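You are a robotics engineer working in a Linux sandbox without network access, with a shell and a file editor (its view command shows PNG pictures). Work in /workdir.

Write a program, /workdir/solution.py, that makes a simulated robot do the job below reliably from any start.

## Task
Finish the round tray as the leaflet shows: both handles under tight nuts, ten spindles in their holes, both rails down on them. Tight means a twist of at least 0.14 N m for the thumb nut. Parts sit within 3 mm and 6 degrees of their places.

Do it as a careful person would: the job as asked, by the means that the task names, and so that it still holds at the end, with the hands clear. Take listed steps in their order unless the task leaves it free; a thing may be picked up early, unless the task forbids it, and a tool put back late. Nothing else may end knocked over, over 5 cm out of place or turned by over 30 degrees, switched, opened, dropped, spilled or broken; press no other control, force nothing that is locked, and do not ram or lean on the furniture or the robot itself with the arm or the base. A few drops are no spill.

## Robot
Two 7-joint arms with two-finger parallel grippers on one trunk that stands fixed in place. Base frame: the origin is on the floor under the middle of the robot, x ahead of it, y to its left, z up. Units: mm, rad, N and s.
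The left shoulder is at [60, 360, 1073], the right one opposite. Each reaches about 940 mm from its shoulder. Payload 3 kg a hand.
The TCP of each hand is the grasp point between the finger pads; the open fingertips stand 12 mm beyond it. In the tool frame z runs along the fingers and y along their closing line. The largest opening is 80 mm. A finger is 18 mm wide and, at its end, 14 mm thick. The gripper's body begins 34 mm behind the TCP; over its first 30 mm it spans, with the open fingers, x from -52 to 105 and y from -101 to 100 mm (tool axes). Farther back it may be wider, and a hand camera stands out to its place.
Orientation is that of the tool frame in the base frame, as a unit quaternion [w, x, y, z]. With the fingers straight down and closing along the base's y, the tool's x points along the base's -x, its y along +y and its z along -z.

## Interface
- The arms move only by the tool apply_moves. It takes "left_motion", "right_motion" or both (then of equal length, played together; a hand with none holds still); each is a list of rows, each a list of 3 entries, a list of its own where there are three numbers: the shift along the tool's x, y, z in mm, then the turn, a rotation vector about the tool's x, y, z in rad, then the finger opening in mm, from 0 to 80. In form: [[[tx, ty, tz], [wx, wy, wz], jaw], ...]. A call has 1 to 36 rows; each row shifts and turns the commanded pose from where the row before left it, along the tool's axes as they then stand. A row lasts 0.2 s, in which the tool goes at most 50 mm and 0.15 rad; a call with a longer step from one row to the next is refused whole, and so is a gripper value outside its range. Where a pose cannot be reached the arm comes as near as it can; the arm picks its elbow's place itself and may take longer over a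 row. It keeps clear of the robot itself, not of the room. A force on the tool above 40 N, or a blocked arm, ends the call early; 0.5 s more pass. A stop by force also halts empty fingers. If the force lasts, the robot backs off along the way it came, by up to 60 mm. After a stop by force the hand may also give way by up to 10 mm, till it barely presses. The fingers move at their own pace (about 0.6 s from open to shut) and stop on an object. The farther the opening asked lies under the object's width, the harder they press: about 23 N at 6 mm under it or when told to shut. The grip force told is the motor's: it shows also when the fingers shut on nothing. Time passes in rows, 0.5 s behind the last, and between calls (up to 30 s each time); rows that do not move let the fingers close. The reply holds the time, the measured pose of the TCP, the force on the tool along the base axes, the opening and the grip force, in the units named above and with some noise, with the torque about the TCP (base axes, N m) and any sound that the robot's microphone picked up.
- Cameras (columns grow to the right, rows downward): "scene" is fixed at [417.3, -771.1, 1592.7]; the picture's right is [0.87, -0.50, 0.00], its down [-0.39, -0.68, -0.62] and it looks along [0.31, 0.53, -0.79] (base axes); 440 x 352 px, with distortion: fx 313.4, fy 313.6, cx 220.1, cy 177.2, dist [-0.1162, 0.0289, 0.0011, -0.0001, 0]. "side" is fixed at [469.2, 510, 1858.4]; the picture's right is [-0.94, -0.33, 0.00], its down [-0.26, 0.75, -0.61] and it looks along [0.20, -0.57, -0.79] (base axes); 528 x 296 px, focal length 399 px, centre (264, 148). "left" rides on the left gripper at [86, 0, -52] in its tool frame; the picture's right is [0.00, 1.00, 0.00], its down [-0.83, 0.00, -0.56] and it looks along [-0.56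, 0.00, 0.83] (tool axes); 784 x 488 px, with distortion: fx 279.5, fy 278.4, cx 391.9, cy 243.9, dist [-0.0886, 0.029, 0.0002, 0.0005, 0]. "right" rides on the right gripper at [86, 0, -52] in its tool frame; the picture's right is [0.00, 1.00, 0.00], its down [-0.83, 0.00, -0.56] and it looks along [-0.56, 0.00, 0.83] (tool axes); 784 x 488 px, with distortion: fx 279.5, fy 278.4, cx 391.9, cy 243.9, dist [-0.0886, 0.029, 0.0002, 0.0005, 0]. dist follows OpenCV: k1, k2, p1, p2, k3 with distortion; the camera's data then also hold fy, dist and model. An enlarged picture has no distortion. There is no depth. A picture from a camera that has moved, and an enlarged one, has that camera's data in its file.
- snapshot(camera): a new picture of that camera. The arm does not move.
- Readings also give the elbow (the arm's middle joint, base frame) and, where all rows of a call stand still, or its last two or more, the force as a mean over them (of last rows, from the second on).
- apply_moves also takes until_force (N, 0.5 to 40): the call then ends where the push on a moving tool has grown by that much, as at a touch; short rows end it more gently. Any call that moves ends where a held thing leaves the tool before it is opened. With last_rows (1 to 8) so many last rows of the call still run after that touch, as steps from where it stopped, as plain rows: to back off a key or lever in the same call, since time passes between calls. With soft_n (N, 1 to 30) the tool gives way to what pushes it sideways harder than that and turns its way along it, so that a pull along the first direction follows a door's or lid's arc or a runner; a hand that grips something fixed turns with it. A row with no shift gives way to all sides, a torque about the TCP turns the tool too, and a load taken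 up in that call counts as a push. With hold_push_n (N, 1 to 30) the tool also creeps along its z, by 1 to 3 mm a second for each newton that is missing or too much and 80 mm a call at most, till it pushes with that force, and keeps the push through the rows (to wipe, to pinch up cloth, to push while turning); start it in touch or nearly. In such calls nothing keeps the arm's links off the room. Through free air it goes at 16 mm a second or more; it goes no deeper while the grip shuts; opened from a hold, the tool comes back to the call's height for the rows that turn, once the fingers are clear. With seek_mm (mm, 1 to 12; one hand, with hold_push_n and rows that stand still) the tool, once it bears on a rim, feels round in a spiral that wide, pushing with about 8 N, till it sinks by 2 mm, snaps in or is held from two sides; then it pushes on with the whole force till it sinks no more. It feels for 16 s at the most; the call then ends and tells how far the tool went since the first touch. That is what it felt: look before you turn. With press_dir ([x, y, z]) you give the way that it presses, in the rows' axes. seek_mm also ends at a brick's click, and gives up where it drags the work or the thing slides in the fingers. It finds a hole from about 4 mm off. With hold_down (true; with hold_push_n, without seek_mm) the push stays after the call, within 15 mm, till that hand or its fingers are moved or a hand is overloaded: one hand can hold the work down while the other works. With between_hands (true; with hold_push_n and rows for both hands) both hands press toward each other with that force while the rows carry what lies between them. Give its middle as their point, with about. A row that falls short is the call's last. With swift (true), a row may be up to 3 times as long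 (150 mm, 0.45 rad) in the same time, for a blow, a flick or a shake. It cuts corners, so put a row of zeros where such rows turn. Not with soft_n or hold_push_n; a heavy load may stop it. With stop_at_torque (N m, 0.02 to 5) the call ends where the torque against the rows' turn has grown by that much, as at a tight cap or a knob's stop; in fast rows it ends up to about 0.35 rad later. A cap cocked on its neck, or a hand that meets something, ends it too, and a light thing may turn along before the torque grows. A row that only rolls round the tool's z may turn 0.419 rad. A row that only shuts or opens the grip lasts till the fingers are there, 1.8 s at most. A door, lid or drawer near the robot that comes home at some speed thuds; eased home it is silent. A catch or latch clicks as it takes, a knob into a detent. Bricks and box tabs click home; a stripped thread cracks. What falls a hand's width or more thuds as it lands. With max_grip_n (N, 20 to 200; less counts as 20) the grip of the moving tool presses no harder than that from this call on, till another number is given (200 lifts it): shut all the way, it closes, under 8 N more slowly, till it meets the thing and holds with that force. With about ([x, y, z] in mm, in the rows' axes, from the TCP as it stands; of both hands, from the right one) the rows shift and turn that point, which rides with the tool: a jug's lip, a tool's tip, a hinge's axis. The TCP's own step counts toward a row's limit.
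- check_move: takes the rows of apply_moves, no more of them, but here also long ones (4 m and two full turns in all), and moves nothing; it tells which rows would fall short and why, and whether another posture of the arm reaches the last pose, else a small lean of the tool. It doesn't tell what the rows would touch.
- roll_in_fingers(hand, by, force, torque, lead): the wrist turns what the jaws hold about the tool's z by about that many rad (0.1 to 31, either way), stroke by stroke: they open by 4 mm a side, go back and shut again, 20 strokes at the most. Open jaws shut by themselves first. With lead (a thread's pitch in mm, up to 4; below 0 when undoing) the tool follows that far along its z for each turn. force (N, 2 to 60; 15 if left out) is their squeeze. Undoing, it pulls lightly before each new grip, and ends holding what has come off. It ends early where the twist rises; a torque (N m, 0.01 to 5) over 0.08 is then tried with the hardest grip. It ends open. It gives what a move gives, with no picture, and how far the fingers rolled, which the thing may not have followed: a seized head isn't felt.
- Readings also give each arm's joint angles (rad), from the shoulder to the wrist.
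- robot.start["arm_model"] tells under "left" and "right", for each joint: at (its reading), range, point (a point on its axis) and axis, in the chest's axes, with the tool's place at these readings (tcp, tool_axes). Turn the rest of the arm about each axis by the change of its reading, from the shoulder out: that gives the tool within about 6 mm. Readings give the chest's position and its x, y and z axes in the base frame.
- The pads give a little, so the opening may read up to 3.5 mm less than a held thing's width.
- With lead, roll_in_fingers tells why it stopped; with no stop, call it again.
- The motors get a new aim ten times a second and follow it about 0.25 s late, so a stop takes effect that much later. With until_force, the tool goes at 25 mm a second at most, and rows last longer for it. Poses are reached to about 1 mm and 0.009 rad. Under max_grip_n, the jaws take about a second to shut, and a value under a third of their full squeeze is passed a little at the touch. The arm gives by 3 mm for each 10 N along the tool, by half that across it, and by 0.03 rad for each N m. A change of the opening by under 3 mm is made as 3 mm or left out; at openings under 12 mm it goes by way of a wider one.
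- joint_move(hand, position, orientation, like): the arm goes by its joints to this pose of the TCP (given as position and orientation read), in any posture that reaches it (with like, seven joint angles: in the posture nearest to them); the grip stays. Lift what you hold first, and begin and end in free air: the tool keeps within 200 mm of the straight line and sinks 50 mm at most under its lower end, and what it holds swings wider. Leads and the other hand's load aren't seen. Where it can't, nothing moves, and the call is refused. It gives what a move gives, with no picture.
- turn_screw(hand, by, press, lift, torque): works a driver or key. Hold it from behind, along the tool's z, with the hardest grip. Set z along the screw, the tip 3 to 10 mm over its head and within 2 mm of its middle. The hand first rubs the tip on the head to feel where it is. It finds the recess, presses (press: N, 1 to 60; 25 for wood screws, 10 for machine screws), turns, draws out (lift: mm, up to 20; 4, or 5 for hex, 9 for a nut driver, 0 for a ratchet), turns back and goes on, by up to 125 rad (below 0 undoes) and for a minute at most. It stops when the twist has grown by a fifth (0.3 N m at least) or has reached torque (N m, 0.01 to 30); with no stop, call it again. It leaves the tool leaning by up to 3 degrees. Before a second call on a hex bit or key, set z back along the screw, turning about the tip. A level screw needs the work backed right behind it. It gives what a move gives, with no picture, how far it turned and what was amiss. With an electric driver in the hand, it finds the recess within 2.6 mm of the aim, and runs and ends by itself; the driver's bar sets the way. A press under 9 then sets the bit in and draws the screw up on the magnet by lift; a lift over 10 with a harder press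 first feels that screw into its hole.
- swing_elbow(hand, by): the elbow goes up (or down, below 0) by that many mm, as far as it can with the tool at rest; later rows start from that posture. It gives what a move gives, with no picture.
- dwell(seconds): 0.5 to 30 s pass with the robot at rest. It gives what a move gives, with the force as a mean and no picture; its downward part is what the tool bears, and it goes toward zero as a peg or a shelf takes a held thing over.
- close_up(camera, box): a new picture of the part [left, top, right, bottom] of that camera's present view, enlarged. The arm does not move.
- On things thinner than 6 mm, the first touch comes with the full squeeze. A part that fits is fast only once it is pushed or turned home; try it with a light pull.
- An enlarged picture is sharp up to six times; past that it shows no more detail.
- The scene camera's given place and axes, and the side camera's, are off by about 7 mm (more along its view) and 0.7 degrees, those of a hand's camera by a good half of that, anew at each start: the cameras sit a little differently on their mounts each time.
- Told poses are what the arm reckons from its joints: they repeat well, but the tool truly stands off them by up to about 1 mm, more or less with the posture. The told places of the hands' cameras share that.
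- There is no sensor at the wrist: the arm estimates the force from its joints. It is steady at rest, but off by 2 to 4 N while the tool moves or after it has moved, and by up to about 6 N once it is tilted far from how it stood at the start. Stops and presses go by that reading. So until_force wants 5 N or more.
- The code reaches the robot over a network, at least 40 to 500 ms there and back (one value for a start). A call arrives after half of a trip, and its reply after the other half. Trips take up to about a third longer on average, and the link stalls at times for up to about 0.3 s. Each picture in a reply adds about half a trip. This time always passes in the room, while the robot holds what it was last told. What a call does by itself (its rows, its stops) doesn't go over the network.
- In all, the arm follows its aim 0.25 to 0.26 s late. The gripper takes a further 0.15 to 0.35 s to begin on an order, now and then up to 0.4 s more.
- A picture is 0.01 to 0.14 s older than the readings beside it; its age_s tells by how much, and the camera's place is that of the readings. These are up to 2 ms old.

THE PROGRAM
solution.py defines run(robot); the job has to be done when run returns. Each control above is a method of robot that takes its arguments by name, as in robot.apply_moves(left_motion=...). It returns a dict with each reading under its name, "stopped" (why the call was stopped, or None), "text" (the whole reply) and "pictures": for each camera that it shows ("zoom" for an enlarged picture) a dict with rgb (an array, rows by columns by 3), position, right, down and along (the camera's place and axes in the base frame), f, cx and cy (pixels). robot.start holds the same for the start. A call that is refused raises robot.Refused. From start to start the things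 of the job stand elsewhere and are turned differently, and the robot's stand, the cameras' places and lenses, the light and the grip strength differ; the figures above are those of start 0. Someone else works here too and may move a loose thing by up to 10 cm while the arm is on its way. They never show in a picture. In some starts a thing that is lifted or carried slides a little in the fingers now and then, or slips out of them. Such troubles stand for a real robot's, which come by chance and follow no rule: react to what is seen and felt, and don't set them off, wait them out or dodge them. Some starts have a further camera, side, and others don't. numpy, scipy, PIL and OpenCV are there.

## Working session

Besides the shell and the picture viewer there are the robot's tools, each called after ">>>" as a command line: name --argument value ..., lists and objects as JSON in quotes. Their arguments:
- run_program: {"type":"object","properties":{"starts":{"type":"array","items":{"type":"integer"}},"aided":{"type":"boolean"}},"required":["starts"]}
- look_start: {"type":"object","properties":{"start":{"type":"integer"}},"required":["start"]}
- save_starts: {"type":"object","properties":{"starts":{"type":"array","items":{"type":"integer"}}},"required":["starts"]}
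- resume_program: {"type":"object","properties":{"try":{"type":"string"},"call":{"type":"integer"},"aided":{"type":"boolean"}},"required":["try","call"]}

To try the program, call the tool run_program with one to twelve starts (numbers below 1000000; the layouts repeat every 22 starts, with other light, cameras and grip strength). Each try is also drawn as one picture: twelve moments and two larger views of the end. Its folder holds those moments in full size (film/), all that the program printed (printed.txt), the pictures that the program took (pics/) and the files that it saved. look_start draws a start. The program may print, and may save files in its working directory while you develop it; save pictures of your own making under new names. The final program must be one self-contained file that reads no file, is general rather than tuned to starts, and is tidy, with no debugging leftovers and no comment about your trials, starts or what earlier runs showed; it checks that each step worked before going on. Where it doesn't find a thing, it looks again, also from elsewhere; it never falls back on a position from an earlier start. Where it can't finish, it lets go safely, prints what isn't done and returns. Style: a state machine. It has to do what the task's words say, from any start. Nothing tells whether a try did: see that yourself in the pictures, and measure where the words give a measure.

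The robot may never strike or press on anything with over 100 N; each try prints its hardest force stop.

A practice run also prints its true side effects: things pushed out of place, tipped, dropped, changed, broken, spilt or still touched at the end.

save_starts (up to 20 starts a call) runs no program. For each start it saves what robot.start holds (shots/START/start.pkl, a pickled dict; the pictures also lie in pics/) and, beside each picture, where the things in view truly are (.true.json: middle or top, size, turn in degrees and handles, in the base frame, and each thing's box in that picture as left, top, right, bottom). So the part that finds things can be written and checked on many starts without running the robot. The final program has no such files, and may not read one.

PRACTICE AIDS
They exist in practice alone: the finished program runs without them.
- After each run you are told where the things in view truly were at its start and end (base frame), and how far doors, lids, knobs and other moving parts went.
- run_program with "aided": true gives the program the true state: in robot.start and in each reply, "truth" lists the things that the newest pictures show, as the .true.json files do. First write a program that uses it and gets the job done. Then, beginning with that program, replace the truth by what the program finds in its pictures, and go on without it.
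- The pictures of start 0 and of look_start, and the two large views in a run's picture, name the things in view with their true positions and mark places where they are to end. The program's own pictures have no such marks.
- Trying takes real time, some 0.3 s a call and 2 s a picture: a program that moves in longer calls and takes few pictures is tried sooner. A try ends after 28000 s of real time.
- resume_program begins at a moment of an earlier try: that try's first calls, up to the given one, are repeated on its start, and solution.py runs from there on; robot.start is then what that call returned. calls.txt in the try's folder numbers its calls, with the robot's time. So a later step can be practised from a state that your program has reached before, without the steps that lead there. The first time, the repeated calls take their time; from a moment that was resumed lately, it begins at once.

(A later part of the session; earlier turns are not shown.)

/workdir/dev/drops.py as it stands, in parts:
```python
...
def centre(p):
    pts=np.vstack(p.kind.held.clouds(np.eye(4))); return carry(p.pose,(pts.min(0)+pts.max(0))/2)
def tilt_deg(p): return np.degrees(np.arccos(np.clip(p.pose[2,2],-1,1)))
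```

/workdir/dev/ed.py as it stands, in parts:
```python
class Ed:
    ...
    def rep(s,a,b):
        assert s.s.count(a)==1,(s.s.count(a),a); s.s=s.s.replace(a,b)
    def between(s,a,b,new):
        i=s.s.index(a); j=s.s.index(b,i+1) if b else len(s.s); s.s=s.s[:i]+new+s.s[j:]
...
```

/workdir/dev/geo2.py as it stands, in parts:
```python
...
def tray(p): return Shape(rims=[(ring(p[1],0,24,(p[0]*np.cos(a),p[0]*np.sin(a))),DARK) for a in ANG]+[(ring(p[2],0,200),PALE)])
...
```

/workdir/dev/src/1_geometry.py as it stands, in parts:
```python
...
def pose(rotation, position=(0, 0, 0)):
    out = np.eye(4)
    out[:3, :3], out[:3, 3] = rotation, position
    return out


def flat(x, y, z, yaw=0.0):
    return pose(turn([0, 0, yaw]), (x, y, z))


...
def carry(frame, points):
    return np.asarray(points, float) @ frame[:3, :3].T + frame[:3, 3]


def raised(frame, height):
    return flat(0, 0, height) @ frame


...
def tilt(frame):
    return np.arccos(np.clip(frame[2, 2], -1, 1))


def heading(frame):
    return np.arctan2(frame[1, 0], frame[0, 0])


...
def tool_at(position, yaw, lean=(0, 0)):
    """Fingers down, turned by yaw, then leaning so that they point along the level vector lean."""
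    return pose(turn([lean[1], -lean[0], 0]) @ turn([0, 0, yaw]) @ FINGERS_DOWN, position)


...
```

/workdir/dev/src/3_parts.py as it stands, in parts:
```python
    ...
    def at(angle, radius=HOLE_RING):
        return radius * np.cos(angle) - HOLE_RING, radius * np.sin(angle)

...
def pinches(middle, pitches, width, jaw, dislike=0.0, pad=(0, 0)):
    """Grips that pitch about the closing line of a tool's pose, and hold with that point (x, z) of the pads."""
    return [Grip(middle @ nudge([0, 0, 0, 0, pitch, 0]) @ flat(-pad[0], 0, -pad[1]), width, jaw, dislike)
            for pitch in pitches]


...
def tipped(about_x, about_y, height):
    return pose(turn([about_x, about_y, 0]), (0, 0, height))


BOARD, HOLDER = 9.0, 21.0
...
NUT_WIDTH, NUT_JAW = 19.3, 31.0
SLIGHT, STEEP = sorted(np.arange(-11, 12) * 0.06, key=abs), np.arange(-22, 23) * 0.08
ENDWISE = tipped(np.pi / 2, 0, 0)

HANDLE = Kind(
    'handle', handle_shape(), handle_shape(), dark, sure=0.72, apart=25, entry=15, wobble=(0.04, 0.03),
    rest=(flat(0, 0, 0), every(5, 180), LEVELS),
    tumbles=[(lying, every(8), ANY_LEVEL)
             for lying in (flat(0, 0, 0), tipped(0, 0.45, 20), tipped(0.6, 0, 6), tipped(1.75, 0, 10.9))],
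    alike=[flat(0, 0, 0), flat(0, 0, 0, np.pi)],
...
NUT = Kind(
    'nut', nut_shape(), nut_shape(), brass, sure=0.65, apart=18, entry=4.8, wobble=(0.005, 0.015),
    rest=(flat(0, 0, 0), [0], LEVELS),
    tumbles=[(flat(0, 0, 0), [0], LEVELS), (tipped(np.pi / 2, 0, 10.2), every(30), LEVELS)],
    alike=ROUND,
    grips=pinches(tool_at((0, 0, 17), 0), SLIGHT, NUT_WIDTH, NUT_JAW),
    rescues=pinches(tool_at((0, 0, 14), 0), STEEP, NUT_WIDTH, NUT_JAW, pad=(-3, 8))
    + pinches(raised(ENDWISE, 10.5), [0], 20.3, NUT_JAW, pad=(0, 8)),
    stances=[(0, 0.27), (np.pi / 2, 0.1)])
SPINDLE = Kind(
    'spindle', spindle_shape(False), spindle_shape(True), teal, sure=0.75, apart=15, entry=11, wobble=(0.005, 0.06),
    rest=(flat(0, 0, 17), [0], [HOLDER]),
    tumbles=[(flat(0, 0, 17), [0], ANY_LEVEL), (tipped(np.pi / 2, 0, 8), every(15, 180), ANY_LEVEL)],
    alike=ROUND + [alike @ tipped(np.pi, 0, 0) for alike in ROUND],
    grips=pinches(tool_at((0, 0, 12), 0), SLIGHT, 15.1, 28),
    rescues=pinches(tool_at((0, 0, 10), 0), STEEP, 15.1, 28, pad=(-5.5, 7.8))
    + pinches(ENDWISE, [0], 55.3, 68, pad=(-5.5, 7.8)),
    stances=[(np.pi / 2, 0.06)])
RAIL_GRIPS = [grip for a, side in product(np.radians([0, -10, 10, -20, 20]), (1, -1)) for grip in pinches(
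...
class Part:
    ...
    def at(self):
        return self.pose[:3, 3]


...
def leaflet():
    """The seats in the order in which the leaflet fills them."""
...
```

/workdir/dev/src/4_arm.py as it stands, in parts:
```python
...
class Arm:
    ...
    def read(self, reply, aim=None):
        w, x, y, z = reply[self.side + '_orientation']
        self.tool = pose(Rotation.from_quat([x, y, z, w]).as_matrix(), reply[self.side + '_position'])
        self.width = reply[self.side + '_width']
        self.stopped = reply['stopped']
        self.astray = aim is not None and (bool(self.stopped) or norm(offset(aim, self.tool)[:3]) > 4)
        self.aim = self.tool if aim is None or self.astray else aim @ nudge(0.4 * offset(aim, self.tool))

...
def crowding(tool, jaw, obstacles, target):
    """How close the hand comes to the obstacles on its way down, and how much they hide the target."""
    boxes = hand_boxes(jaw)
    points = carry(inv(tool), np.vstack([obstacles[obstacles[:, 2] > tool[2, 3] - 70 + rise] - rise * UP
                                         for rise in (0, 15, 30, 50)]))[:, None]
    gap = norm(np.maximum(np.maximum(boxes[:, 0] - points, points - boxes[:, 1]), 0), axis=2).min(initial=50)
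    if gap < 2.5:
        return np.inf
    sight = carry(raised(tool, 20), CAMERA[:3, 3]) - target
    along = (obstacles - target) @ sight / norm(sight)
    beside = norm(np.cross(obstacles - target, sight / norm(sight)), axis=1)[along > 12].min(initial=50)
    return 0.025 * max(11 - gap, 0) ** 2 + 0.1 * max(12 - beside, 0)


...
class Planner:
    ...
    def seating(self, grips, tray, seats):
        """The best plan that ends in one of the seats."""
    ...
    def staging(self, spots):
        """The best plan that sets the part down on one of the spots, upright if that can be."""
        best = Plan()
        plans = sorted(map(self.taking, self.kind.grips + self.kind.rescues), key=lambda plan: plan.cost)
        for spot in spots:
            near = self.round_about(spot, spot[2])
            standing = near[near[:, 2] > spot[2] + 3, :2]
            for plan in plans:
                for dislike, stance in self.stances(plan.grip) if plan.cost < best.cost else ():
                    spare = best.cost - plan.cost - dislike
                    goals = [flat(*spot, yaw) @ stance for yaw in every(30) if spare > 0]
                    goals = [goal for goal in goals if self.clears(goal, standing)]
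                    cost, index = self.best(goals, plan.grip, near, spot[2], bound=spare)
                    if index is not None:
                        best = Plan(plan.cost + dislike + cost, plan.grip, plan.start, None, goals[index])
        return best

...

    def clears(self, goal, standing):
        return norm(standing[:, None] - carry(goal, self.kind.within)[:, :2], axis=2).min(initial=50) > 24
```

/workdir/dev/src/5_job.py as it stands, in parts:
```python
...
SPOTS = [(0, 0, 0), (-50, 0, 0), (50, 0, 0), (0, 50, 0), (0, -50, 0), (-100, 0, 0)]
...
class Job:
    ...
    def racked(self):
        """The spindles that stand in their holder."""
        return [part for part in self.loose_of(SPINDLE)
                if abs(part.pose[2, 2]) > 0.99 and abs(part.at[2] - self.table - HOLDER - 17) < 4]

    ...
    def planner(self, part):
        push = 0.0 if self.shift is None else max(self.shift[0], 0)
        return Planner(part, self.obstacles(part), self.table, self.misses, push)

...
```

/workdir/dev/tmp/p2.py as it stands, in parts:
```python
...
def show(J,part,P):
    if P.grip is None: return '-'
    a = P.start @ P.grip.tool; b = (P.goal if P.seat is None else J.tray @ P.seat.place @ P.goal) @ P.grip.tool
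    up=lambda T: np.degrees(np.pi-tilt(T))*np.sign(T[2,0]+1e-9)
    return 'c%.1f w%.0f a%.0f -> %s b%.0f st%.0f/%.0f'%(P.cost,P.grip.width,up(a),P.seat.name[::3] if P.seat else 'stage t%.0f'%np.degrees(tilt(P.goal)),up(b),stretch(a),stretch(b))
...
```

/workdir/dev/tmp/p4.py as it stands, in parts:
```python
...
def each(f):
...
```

```bash
cd /workdir/dev; cat > /tmp/e1.py <<'EOF'
exec(open('/workdir/dev/ed.py').read())
with Ed('src/3_parts.py') as e:
    e.rep("""ENDWISE = tipped(np.pi / 2, 0, 0)
""","""ENDWISE, ACROSS = tipped(np.pi / 2, 0, 0), np.pi / 2 + np.arange(-3, 4) * 0.15
""")
    e.rep("""    + pinches(raised(ENDWISE, 10.5), [0], 20.3, NUT_JAW, pad=(0, 8)),
""","""    + pinches(tool_at((0, 0, 12), 0), ACROSS, NUT_WIDTH, 27, 2.0, pad=(0, 9.5))
    + pinches(raised(ENDWISE, 10.5), [0], 20.3, NUT_JAW, pad=(0, 8)),
""")
    e.rep("""    + pinches(ENDWISE, [0], 55.3, 68, pad=(-5.5, 7.8)),
""","""    + [grip for z in (0, 14) for grip in pinches(tool_at((0, 0, z), 0), ACROSS, 15.1, 24, 2.0, pad=(0, 9.5))]
    + pinches(ENDWISE, [0], 55.3, 66, 2.0, pad=(0, 7.8)),
""")
with Ed('src/4_arm.py') as e:
    e.rep("if gap < 2.5:","if gap < 1.5:")
    e.rep("""                    goals = [goal for goal in goals if self.clears(goal, standing)]
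""","""                    goals = [goal for goal in goals if self.suits(goal, standing)]
""")
    e.between("    def clears(self","\x00","") if False else None
    e.rep("""    def clears(self, goal, standing):
        return norm(standing[:, None] - carry(goal, self.kind.within)[:, :2], axis=2).min(initial=50) > 24""",
"""    def suits(self, goal, standing):
        \"\"\"Whether the part has room in this pose. If it lies, its top must face the robot, or it can't be raised.\"\"\"
        return ((goal[2, 2] > 0.7 or goal[0, 2] < -0.93)
                and norm(standing[:, None] - carry(goal, self.kind.within)[:, :2], axis=2).min(initial=50) > 24)""")
EOF
python3 /tmp/e1.py; cat > tmp/p3.py <<'EOF'
import sys; A=sys.argv; sys.argv=A[:2]
exec(open('/workdir/dev/tmp/p4.py').read())
for run,J,part,seat in each(A[1]):
    keep=J.loose; t=time.time(); kind=part.kind
    J.loose=[part]+[p for p in keep if p is not part and (p in J.racked() or abs(p.at[2]-J.table-BOARD)<3)]
    line='%s %s %s r%.0f t%d h%d'%(run[-2:],kind.name[0],centre(part).round(),norm((centre(part)-J.tray[:3,3])[:2]),tilt_deg(part),np.degrees(heading(part.pose)))
    for step in range(3):
        pl=J.planner(part)
        P=pl.seating(kind.grips,J.tray,[seat])
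        if P.grip is None and kind is SPINDLE: P=pl.seating(kind.rescues,J.tray,[s for s in J.seats if s.kind is kind and not s.filled])
        if P.grip is None: P=pl.staging(carry(J.tray,SPOTS))
        line+=' | '+show(J,part,P)
        if P.grip is None or P.seat is not None: break
        G=P.goal
        if tilt(G)<0.5: G=flat(*G[:2,3],J.tray[2,3],heading(G))
        elif kind is not HANDLE: G=flat(*G[:3,3],np.arctan2(G[1,2],G[0,2]))@tipped(0,np.pi/2,0)
        part.pose=G; line+=' @%s'%(G-J.tray)[:2,3].round()
    print(line,'%.0fs'%(time.time()-t),flush=True); J.loose=keep
EOF
python3 tmp/p3.py /tmp/fa.pkl > /tmp/pa.txt & python3 tmp/p3.py /tmp/fb.pkl > /tmp/pb.txt; wait; cat /tmp/pa.txt /tmp/pb.txt
```

```text
29 s [ 766. -187.  768.] r83 t89 h-39 | c16.7 w15 a-3 -> stage t87 b0 st661/603 @[ -2. -50.] | c16.2 w15 a-2 -> stage t92 b0 st618/631 @[ 2. 50.] | c16.1 w15 a-2 -> stage t92 b0 st637/631 @[ 2. 50.] 2s
29 s [ 749. -214.  768.] r58 t89 h-37 | c16.1 w15 a-1 -> stage t92 b0 st623/631 @[ 2. 50.] | c16.1 w15 a-2 -> stage t92 b0 st637/631 @[ 2. 50.] | c16.1 w15 a-2 -> stage t92 b0 st637/631 @[ 2. 50.] 2s
29 s [ 749. -370.  768.] r101 t90 h-157 | - 1s
29 s [ 784. -179.  768.] r94 t89 h-50 | c17.9 w15 a-2 -> stage t87 b0 st675/603 @[ -2. -50.] | c16.2 w15 a-2 -> stage t92 b0 st618/631 @[ 2. 50.] | c16.1 w15 a-2 -> stage t92 b0 st637/631 @[ 2. 50.] 2s
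29 s [704. -88. 749.] r191 t0 h112 | c0.0 w15 a0 -> nrpd  b0 st621/505 0s
29 s [ 819. -161.  768.] r124 t90 h121 | c18.5 w15 a1 -> stage t92 b0 st706/604 @[ -2. -50.] | c16.2 w15 a-2 -> stage t92 b0 st618/631 @[ 2. 50.] | c16.1 w15 a-2 -> stage t92 b0 st637/631 @[ 2. 50.] 2s
30 s [ 717. -106.  748.] r173 t0 h-41 | c1.5 w15 a1 -> nrpd  b0 st627/509 3s
30 s [ 786. -216.  788.] r59 t0 h2 | c0.1 w15 a1 -> nrpd  b0 st657/509 0s
30 s [ 787. -216.  788.] r60 t0 h18 | c0.0 w15 a1 -> nrpd  b0 st658/509 0s
30 s [746. -94. 731.] r179 t73 h69 | - 0s
30 s [787. 214. 749.] r486 t88 h-90 | - 0s
30 s [661. -39. 739.] r255 t9 h-25 | c2.4 w15 a-1 -> nrpd  b9 st609/493 7s
30 s [ 859. -121.  727.] r177 t86 h49 | - 0s
30 s [ 761. -102.  727.] r170 t93 h-133 | - 0s
31 s [ 773. -234.  767.] r33 t88 h-88 | c18.1 w15 a-1 -> stage t87 b0 st640/592 @[ -1. -50.] | c16.1 w15 a-2 -> stage t92 b0 st609/620 @[ 1. 50.] | c16.1 w15 a-2 -> stage t92 b0 st625/620 @[ 1. 50.] 2s
31 s [ 638. -168.  764.] r139 t110 h90 | c19.8 w15 a1 -> stage t87 b18 st531/565 @[ 1. 50.] | c16.1 w15 a-2 -> stage t92 b0 st625/620 @[ 1. 50.] | c16.1 w15 a-2 -> stage t92 b0 st625/620 @[ 1. 50.] 3s
31 s [634.  39. 769.] r315 t0 h-11 | c0.1 w15 a-1 -> nrpd  b0 st619/493 0s
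31 s [ 633. -212.  728.] r123 t122 h79 | - 1s
31 s [614. -12. 749.] r277 t90 h133 | c6.2 w15 a43 -> nrpd  b-46 st575/489 0s
31 s [ 774. -235.  767.] r33 t88 h-88 | c18.3 w15 a-1 -> stage t87 b0 st641/592 @[ -1. -50.] | c16.1 w15 a-2 -> stage t92 b0 st609/620 @[ 1. 50.] | c16.1 w15 a-2 -> stage t92 b0 st625/620 @[ 1. 50.] 2s
31 s [711. -13. 749.] r245 t90 h132 | c7.6 w15 a48 -> nrpd  b-41 st650/485 0s
32 s [ 764. -183.  767.] r76 t89 h-32 | c16.2 w15 a2 -> stage t92 b0 st649/615 @[  2. -50.] | c16.1 w15 a-2 -> stage t92 b0 st632/635 @[-2. 50.] | c16.1 w15 a-2 -> stage t92 b0 st641/635 @[-2. 50.] 2s
32 s [ 753. -219.  768.] r42 t91 h164 | c7.9 w15 a34 -> nrpd  b-55 st546/474 0s
32 s [ 767. -128.  767.] r130 t88 h-62 | c18.5 w55 a1 -> stage t90 b0 st661/535 @[-100.   -5.] | c6.4 w15 a53 -> nrpd  b-37 st452/497 1s
32 s [ 804. -202.  767.] r67 t89 h-68 | c18.3 w15 a2 -> stage t92 b0 st680/615 @[  2. -50.] | c16.1 w15 a-2 -> stage t92 b0 st632/635 @[-2. 50.] | c16.1 w15 a-2 -> stage t92 b0 st641/635 @[-2. 50.] 2s
32 s [804. -92. 748.] r171 t0 h-95 | - 8s
33 s [651. 113. 762.] r386 t26 h89 | c1.9 w15 a3 -> nrpd  b-24 st685/496 0s
33 s [651. 114. 761.] r386 t27 h90 | c2.0 w15 a0 -> nrpd  b-28 st680/498 0s
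33 s [773. -96. 727.] r167 t89 h2 | - 0s
33 s [ 811. -203.  767.] r88 t89 h-34 | c17.4 w15 a-3 -> stage t87 b0 st667/588 @[ -3. -50.] | c16.1 w15 a-2 -> stage t92 b0 st604/618 @[ 3. 50.] | c16.1 w15 a-2 -> stage t92 b0 st623/618 @[ 3. 50.] 2s
33 s [745. 114. 761.] r375 t29 h89 | c4.7 w15 a-18 -> nrpd  b-38 st705/432 0s
34 s [679.  12. 748.] r289 t89 h-79 | c20.3 w55 a1 -> stage t90 b0 st644/529 @[-100.   -8.] | c6.4 w15 a53 -> nrpd  b-37 st447/497 1s
34 s [ 760. -204.  768.] r61 t90 h-110 | c16.2 w15 a2 -> stage t92 b0 st631/611 @[  4. -50.] | c16.1 w15 a-2 -> stage t92 b0 st625/627 @[-4. 50.] | c16.1 w15 a-2 -> stage t92 b0 st633/627 @[-4. 50.] 2s
34 s [566.  65. 741.] r384 t85 h89 | - 0s
34 s [ 590. -144.  728.] r211 t88 h-66 | c16.0 w15 a-0 -> stage t92 b0 st502/627 @[-4. 50.] | c16.1 w15 a-2 -> stage t92 b0 st633/627 @[-4. 50.] | c16.1 w15 a-2 -> stage t92 b0 st633/627 @[-4. 50.] 2s
34 s [800. -43. 769.] r225 t0 h94 | c1.4 w15 a-7 -> nrpd  b-7 st700/495 0s
34 s [773.  13. 748.] r278 t90 h99 | c7.1 w15 a40 -> nrpd  b-50 st703/533 0s
37 s [ 753. -163.  768.] r112 t90 h102 | c18.5 w15 a-3 -> stage t87 b0 st638/609 @[ -1. -50.] | c16.2 w15 a-2 -> stage t92 b0 st623/634 @[ 1. 50.] | c16.1 w15 a-2 -> stage t92 b0 st640/634 @[ 1. 50.] 2s
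37 s [551.  90. 740.] r423 t76 h9 | - 1s
37 s [800. -14. 749.] r262 t90 h111 | - 0s
37 s [766. -43. 749.] r230 t89 h75 | c17.6 w15 a2 -> stage t92 b0 st688/609 @[ -1. -50.] | c16.2 w15 a-2 -> stage t92 b0 st623/634 @[ 1. 50.] | c16.1 w15 a-2 -> stage t92 b0 st640/634 @[ 1. 50.] 1s
37 s [648.  88. 740.] r380 t75 h7 | c8.6 w15 a49 -> nrpd  b-55 st576/462 0s
42 s [565. 110. 743.] r424 t66 h-8 | c21.0 w15 a-2 -> stage t87 b-23 st623/545 @[ -0. -50.] | c16.2 w15 a-2 -> stage t92 b0 st623/634 @[ 0. 50.] | c16.1 w15 a-2 -> stage t92 b0 st640/634 @[ 0. 50.] 2s
42 s [ 829. -205.  767.] r87 t88 h-78 | c18.4 w15 a-0 -> stage t92 b0 st702/634 @[ 0. 50.] | c16.1 w15 a-2 -> stage t92 b0 st640/634 @[ 0. 50.] | c16.1 w15 a-2 -> stage t92 b0 st640/634 @[ 0. 50.] 2s
42 s [ 674. -186.  768.] r120 t90 h170 | c18.0 w15 a1 -> stage t92 b0 st569/609 @[ -0. -50.] | c16.2 w15 a-2 -> stage t92 b0 st623/634 @[ 0. 50.] | c16.1 w15 a-2 -> stage t92 b0 st640/634 @[ 0. 50.] 2s
42 s [ 782. -258.  768.] r18 t89 h-42 | c16.1 w15 a-1 -> stage t92 b0 st648/634 @[ 0. 50.] | c16.1 w15 a-2 -> stage t92 b0 st640/634 @[ 0. 50.] | c16.1 w15 a-2 -> stage t92 b0 st640/634 @[ 0. 50.] 2s
42 s [ 674. -186.  768.] r120 t88 h-8 | c17.8 w15 a1 -> stage t87 b0 st565/634 @[ 0. 50.] | c16.1 w15 a-2 -> stage t92 b0 st640/634 @[ 0. 50.] | c16.1 w15 a-2 -> stage t92 b0 st640/634 @[ 0. 50.] 2s
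42 s [653. 105. 741.] r385 t69 h-6 | c21.3 w15 a21 -> stage t90 b0 st640/611 @[ -0. -50.] | c16.2 w15 a-2 -> stage t92 b0 st623/634 @[ 0. 50.] | c16.1 w15 a-2 -> stage t92 b0 st640/634 @[ 0. 50.] 2s
29 h [ 765. -429.  770.] r159 t19 h-103 | c2.6 w9 a-9 -> ltal b10 st632/624 0s
29 h [ 792. -511.  758.] r243 t10 h79 | c0.8 w9 a10 -> ltal b0 st659/654 0s
29 r [ 768. -509.  752.] r238 t40 h75 | - 2s
30 h [ 773. -531.  757.] r260 t8 h-147 | c0.7 w9 a2 -> ltal b-7 st656/682 0s
30 n [ 689. -109.  730.] r180 t0 h161 | c2.2 w19 a-3 -> nre t b-3 st606/595 1s
30 n [561. -96. 729.] r270 t89 h-90 | c15.8 w20 a0 -> stage t90 b0 st496/626 @[  9. -50.] | c7.2 w19 a35 -> stage t9 b-46 st541/451 @[-102.    3.] | c0.1 w19 a0 -> nre t b0 st533/606 5s
31 n [650. -13. 740.] r261 t90 h14 | - 0s
32 n [ 724. -101.  734.] r163 t0 h-142 | - 9s
33 h [ 750. -444.  770.] r183 t31 h-116 | c4.2 w9 a-26 -> ltal b10 st543/611 0s
33 n [594.  43. 729.] r339 t90 h164 | - 0s
33 n [ 710. -100.  729.] r165 t90 h0 | - 0s
33 n [709. -99. 729.] r166 t89 h62 | - 0s
34 n [ 621. -115.  730.] r207 t90 h-174 | c15.9 w20 a0 -> stage t90 b0 st540/626 @[ 15. -50.] | c6.5 w19 a44 -> stage t0 b-46 st536/447 @[-100.   -8.] | c0.1 w19 a0 -> nre t b0 st529/587 4s
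37 h [ 770. -446.  770.] r172 t26 h66 | c2.2 w9 a-27 -> ltal b0 st688/655 0s
42 h [ 770. -437.  743.] r173 t25 h179 | c4.9 w77 a-15 -> stage t9 b-32 st649/577 @[-0. -0.] | c0.1 w9 a0 -> ltal b0 st628/655 1s
42 n [ 582. -182.  730.] r200 t89 h-43 | c16.2 w19 a-2 -> stage t92 b0 st479/636 @[10. 50.] | c6.8 w19 a49 -> stage t0 b-41 st545/449 @[-100.    0.] | c0.1 w19 a0 -> nre t b0 st531/599 4s
```

```bash
cd /workdir/dev; cat > tmp/p6.py <<'EOF'
import sys; sys.argv=[sys.argv[0],'/tmp/fa.pkl']
exec(open('/workdir/dev/tmp/p4.py').read())
run,J,part,seat=next(each('/tmp/fa.pkl'))
T0=J.tray
for name,kind,k0,dx in (('far1',SPINDLE,6,-110),('far5',SPINDLE,10,-110),('near1',SPINDLE,12,0),('near3',SPINDLE,14,0),('near5',SPINDLE,16,0),('nut1',NUT,2,0),('nut3',NUT,4,-110),('nut4',NUT,5,-110),('h1',HANDLE,0,0),('h2',HANDLE,1,0)):
    J.seats=leaflet(); J.tray=flat(dx,0,0)@T0
    for s in J.seats[:k0]: s.filled=s.done=True
    seat=J.seats[k0]
    for x in (-100,-50,-25,0,25,50):
        rest={SPINDLE:tipped(0,np.pi/2,8),NUT:flat(-10,0,0)@tipped(0,np.pi/2,10.2),HANDLE:flat(-15,0,0,np.pi/2)@tipped(1.75,0,10.9)}[kind]
        part=Part(kind,J.tray@flat(x,0,0,np.pi)@rest); J.loose=[part]; pl=J.planner(part)
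        P=pl.seating(kind.grips,J.tray,[seat])
        if P.grip is None and kind is SPINDLE: P=pl.seating(kind.rescues,J.tray,[s for s in J.seats if s.kind is kind and not s.filled])
        if P.grip is None: P=pl.staging(carry(J.tray,SPOTS))
        print(name,x,part.pose[:3,2].round(1),show(J,part,P),P.seat.name if P.seat else (P.goal-J.tray)[:2,3].round() if P.grip else '',flush=True)
EOF
python3 tmp/p6.py
```

```text
far1 -100 [-1.  0.  0.] c6.4 w15 a53 -> f il2 b-37 st352/646 far spindle 2
far1 -50 [-1.  0.  0.] c6.6 w15 a49 -> f il2 b-41 st391/650 far spindle 2
far1 -25 [-1.  0.  0.] c6.6 w15 a49 -> f il2 b-41 st412/650 far spindle 2
far1 0 [-1.  0.  0.] c6.7 w15 a49 -> f il2 b-41 st433/650 far spindle 2
far1 25 [-1.  0.  0.] c6.6 w15 a49 -> f il2 b-41 st455/650 far spindle 2
far1 50 [-1.  0.  0.] c6.6 w15 a49 -> f il2 b-41 st477/650 far spindle 2
far5 -100 [-1.  0.  0.] c6.4 w15 a49 -> nrpd  b-41 st350/390 near spindle 4
far5 -50 [-1.  0.  0.] c6.6 w15 a49 -> nrpd  b-41 st391/390 near spindle 4
far5 -25 [-1.  0.  0.] c6.6 w15 a49 -> nrpd  b-41 st412/390 near spindle 4
far5 0 [-1.  0.  0.] c6.7 w15 a49 -> nrpd  b-41 st433/390 near spindle 4
far5 25 [-1.  0.  0.] c6.6 w15 a49 -> nrpd  b-41 st455/390 near spindle 4
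far5 50 [-1.  0.  0.] c6.6 w15 a49 -> nrpd  b-41 st477/390 near spindle 4
near1 -100 [-1.  0.  0.] c6.4 w15 a49 -> nrpd  b-41 st442/495 near spindle 4
near1 -50 [-1.  0.  0.] c6.6 w15 a49 -> nrpd  b-41 st486/495 near spindle 4
near1 -25 [-1.  0.  0.] c6.6 w15 a49 -> nrpd  b-41 st508/495 near spindle 4
near1 0 [-1.  0.  0.] c6.7 w15 a49 -> nrpd  b-41 st531/495 near spindle 4
near1 25 [-1.  0.  0.] c6.6 w15 a49 -> nrpd  b-41 st553/495 near spindle 4
near1 50 [-1.  0.  0.] c6.6 w15 a49 -> nrpd  b-41 st576/495 near spindle 4
near3 -100 [-1.  0.  0.] c16.8 w15 a-3 -> stage t87 b0 st553/603 [ -2. -50.]
near3 -50 [-1.  0.  0.] c16.1 w15 a-2 -> stage t92 b0 st578/631 [ 2. 50.]
near3 -25 [-1.  0.  0.] c7.3 w15 a49 -> nrpd  b-41 st508/495 near spindle 4
near3 0 [-1.  0.  0.] c6.7 w15 a49 -> nrpd  b-41 st531/495 near spindle 4
near3 25 [-1.  0.  0.] c6.6 w15 a49 -> nrpd  b-41 st553/495 near spindle 4
near3 50 [-1.  0.  0.] c6.6 w15 a49 -> nrpd  b-41 st576/495 near spindle 4
near5 -100 [-1.  0.  0.] c16.8 w15 a-3 -> stage t87 b0 st553/603 [ -2. -50.]
near5 -50 [-1.  0.  0.] c16.1 w15 a-2 -> stage t92 b0 st578/631 [ 2. 50.]
near5 -25 [-1.  0.  0.] c16.1 w15 a-2 -> stage t92 b0 st602/631 [ 2. 50.]
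near5 0 [-1.  0.  0.] c6.7 w15 a49 -> nrpd  b-41 st531/490 near spindle 5
near5 25 [-1.  0.  0.] c6.6 w15 a49 -> nrpd  b-41 st553/490 near spindle 5
near5 50 [-1.  0.  0.] c6.6 w15 a49 -> nrpd  b-41 st576/490 near spindle 5
nut1 -100 [-1.  0.  0.] c6.4 w19 a53 -> stage t0 b-37 st448/475 [-100.    4.]
nut1 -50 [-1.  0.  0.] c6.5 w19 a44 -> stage t0 b-46 st489/445 [-100.    4.]
nut1 -25 [-1.  0.  0.] c6.5 w19 a44 -> stage t0 b-46 st512/445 [-100.    4.]
nut1 0 [-1.  0.  0.] c6.5 w19 a44 -> stage t0 b-46 st534/445 [-100.    4.]
nut1 25 [-1.  0.  0.] c6.5 w19 a44 -> stage t0 b-46 st557/445 [-100.    4.]
nut1 50 [-1.  0.  0.] c6.5 w19 a44 -> stage t0 b-46 st580/445 [-100.    4.]
nut3 -100 [-1.  0.  0.] c6.4 w19 a53 -> stage t0 b-37 st355/371 [-100.    4.]
nut3 -50 [-1.  0.  0.] c6.5 w19 a44 -> stage t0 b-46 st393/350 [-100.    4.]
nut3 -25 [-1.  0.  0.] c6.5 w19 a44 -> stage t0 b-46 st414/350 [-100.    4.]
nut3 0 [-1.  0.  0.] c6.5 w19 a44 -> stage t0 b-46 st436/350 [-100.    4.]
nut3 25 [-1.  0.  0.] c6.5 w19 a44 -> stage t0 b-46 st458/350 [-100.    4.]
nut3 50 [-1.  0.  0.] c6.5 w19 a44 -> stage t0 b-46 st480/350 [-100.    4.]
nut4 -100 [-1.  0.  0.] c6.4 w19 a53 -> stage t0 b-37 st355/371 [-100.    4.]
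nut4 -50 [-1.  0.  0.] c6.5 w19 a44 -> stage t0 b-46 st393/350 [-100.    4.]
nut4 -25 [-1.  0.  0.] c6.5 w19 a44 -> stage t0 b-46 st414/350 [-100.    4.]
nut4 0 [-1.  0.  0.] c6.5 w19 a44 -> stage t0 b-46 st436/350 [-100.    4.]
nut4 25 [-1.  0.  0.] c6.5 w19 a44 -> stage t0 b-46 st458/350 [-100.    4.]
nut4 50 [-1.  0.  0.] c6.5 w19 a44 -> stage t0 b-46 st480/350 [-100.    4.]
h1 -100 [-1.   0.  -0.2] c9.8 w77 a54 -> stage t14 b-32 st451/623 [ 0. -1.]
h1 -50 [-1.   0.  -0.2] c19.5 w9 a1 -> stage t101 b0 st562/604 [ 16. -50.]
h1 -25 [-1.   0.  -0.2] c19.5 w9 a1 -> stage t101 b0 st586/604 [ 16. -50.]
h1 0 [-1.   0.  -0.2] c19.5 w9 a1 -> stage t101 b0 st610/604 [ 16. -50.]
h1 25 [-1.   0.  -0.2] c19.6 w9 a1 -> stage t101 b0 st635/604 [ 16. -50.]
h1 50 [-1.   0.  -0.2] c19.6 w9 a1 -> stage t101 b0 st659/604 [ 16. -50.]
h2 -100 [-1.   0.  -0.2] c9.8 w77 a54 -> stage t14 b-32 st451/623 [ 0. -1.]
h2 -50 [-1.   0.  -0.2] c19.5 w9 a1 -> stage t101 b0 st562/604 [ 16. -50.]
h2 -25 [-1.   0.  -0.2] c19.5 w9 a1 -> stage t101 b0 st586/604 [ 16. -50.]
h2 0 [-1.   0.  -0.2] c19.5 w9 a1 -> stage t101 b0 st610/604 [ 16. -50.]
h2 25 [-1.   0.  -0.2] c19.6 w9 a1 -> stage t101 b0 st635/604 [ 16. -50.]
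h2 50 [-1.   0.  -0.2] c19.6 w9 a1 -> stage t101 b0 st659/604 [ 16. -50.]
```

```bash
cd /workdir; find . -iname '*leaf*' | head; ls dev dev/tmp | head -120; ls runs | tail -20
```

```text
dev:
base.py
build.py
cam.py
debug.py
drops.py
ed.py
exp.py
geo1.py
geo2.py
lg.sh
off.py
ovs.py
p1.py
p2.py
p3.py
shapes.py
sheet.py
src
src_037
src_040
st.sh
tmp
vis.py

dev/tmp:
f1.py
f2.py
p2.py
p3.py
p4.py
p5.py
p6.py
038_start37
038_start38
038_start42
038_start44
039_start29
039_start30
039_start31
039_start32
039_start33
039_start34
039_start37
039_start42
040_start29
040_start30
040_start31
040_start32
040_start33
040_start34
040_start37
040_start42
```

```bash
cd /workdir; ls runs | head -40 | tr '\n' ' '; ls runs/001* runs/002* | head -60; ls /tmp/*.png | head -50
```

```text
003_start0 004_start0 005_start0 006_start0 007_start0 008_start0 009_start0 010_start0 011_start0 012_start0 013_start0 014_start0 015_start0 016_start0 017_start0 018_start0 019_start0 020_start0 021_start0 022_start1 022_start10 022_start11 022_start12 022_start2 022_start3 022_start4 022_start5 022_start6 022_start7 022_start8 022_start9 023_start0 024_start0 024_start1 025_start0 025_start2 026_start0 027_start0 028_start0 029_start0 /tmp/a.png
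/tmp/b.png
/tmp/b1.png
/tmp/c.png
/tmp/leaf.png
/tmp/m0.png
/tmp/m1.png
/tmp/o.png
/tmp/s.png
/tmp/t.png
/tmp/v1.png
/tmp/v2.png
/tmp/v3.png
/tmp/v4.pngls: cannot access 'runs/001*': No such file or directory
ls: cannot access 'runs/002*': No such file or directory
```

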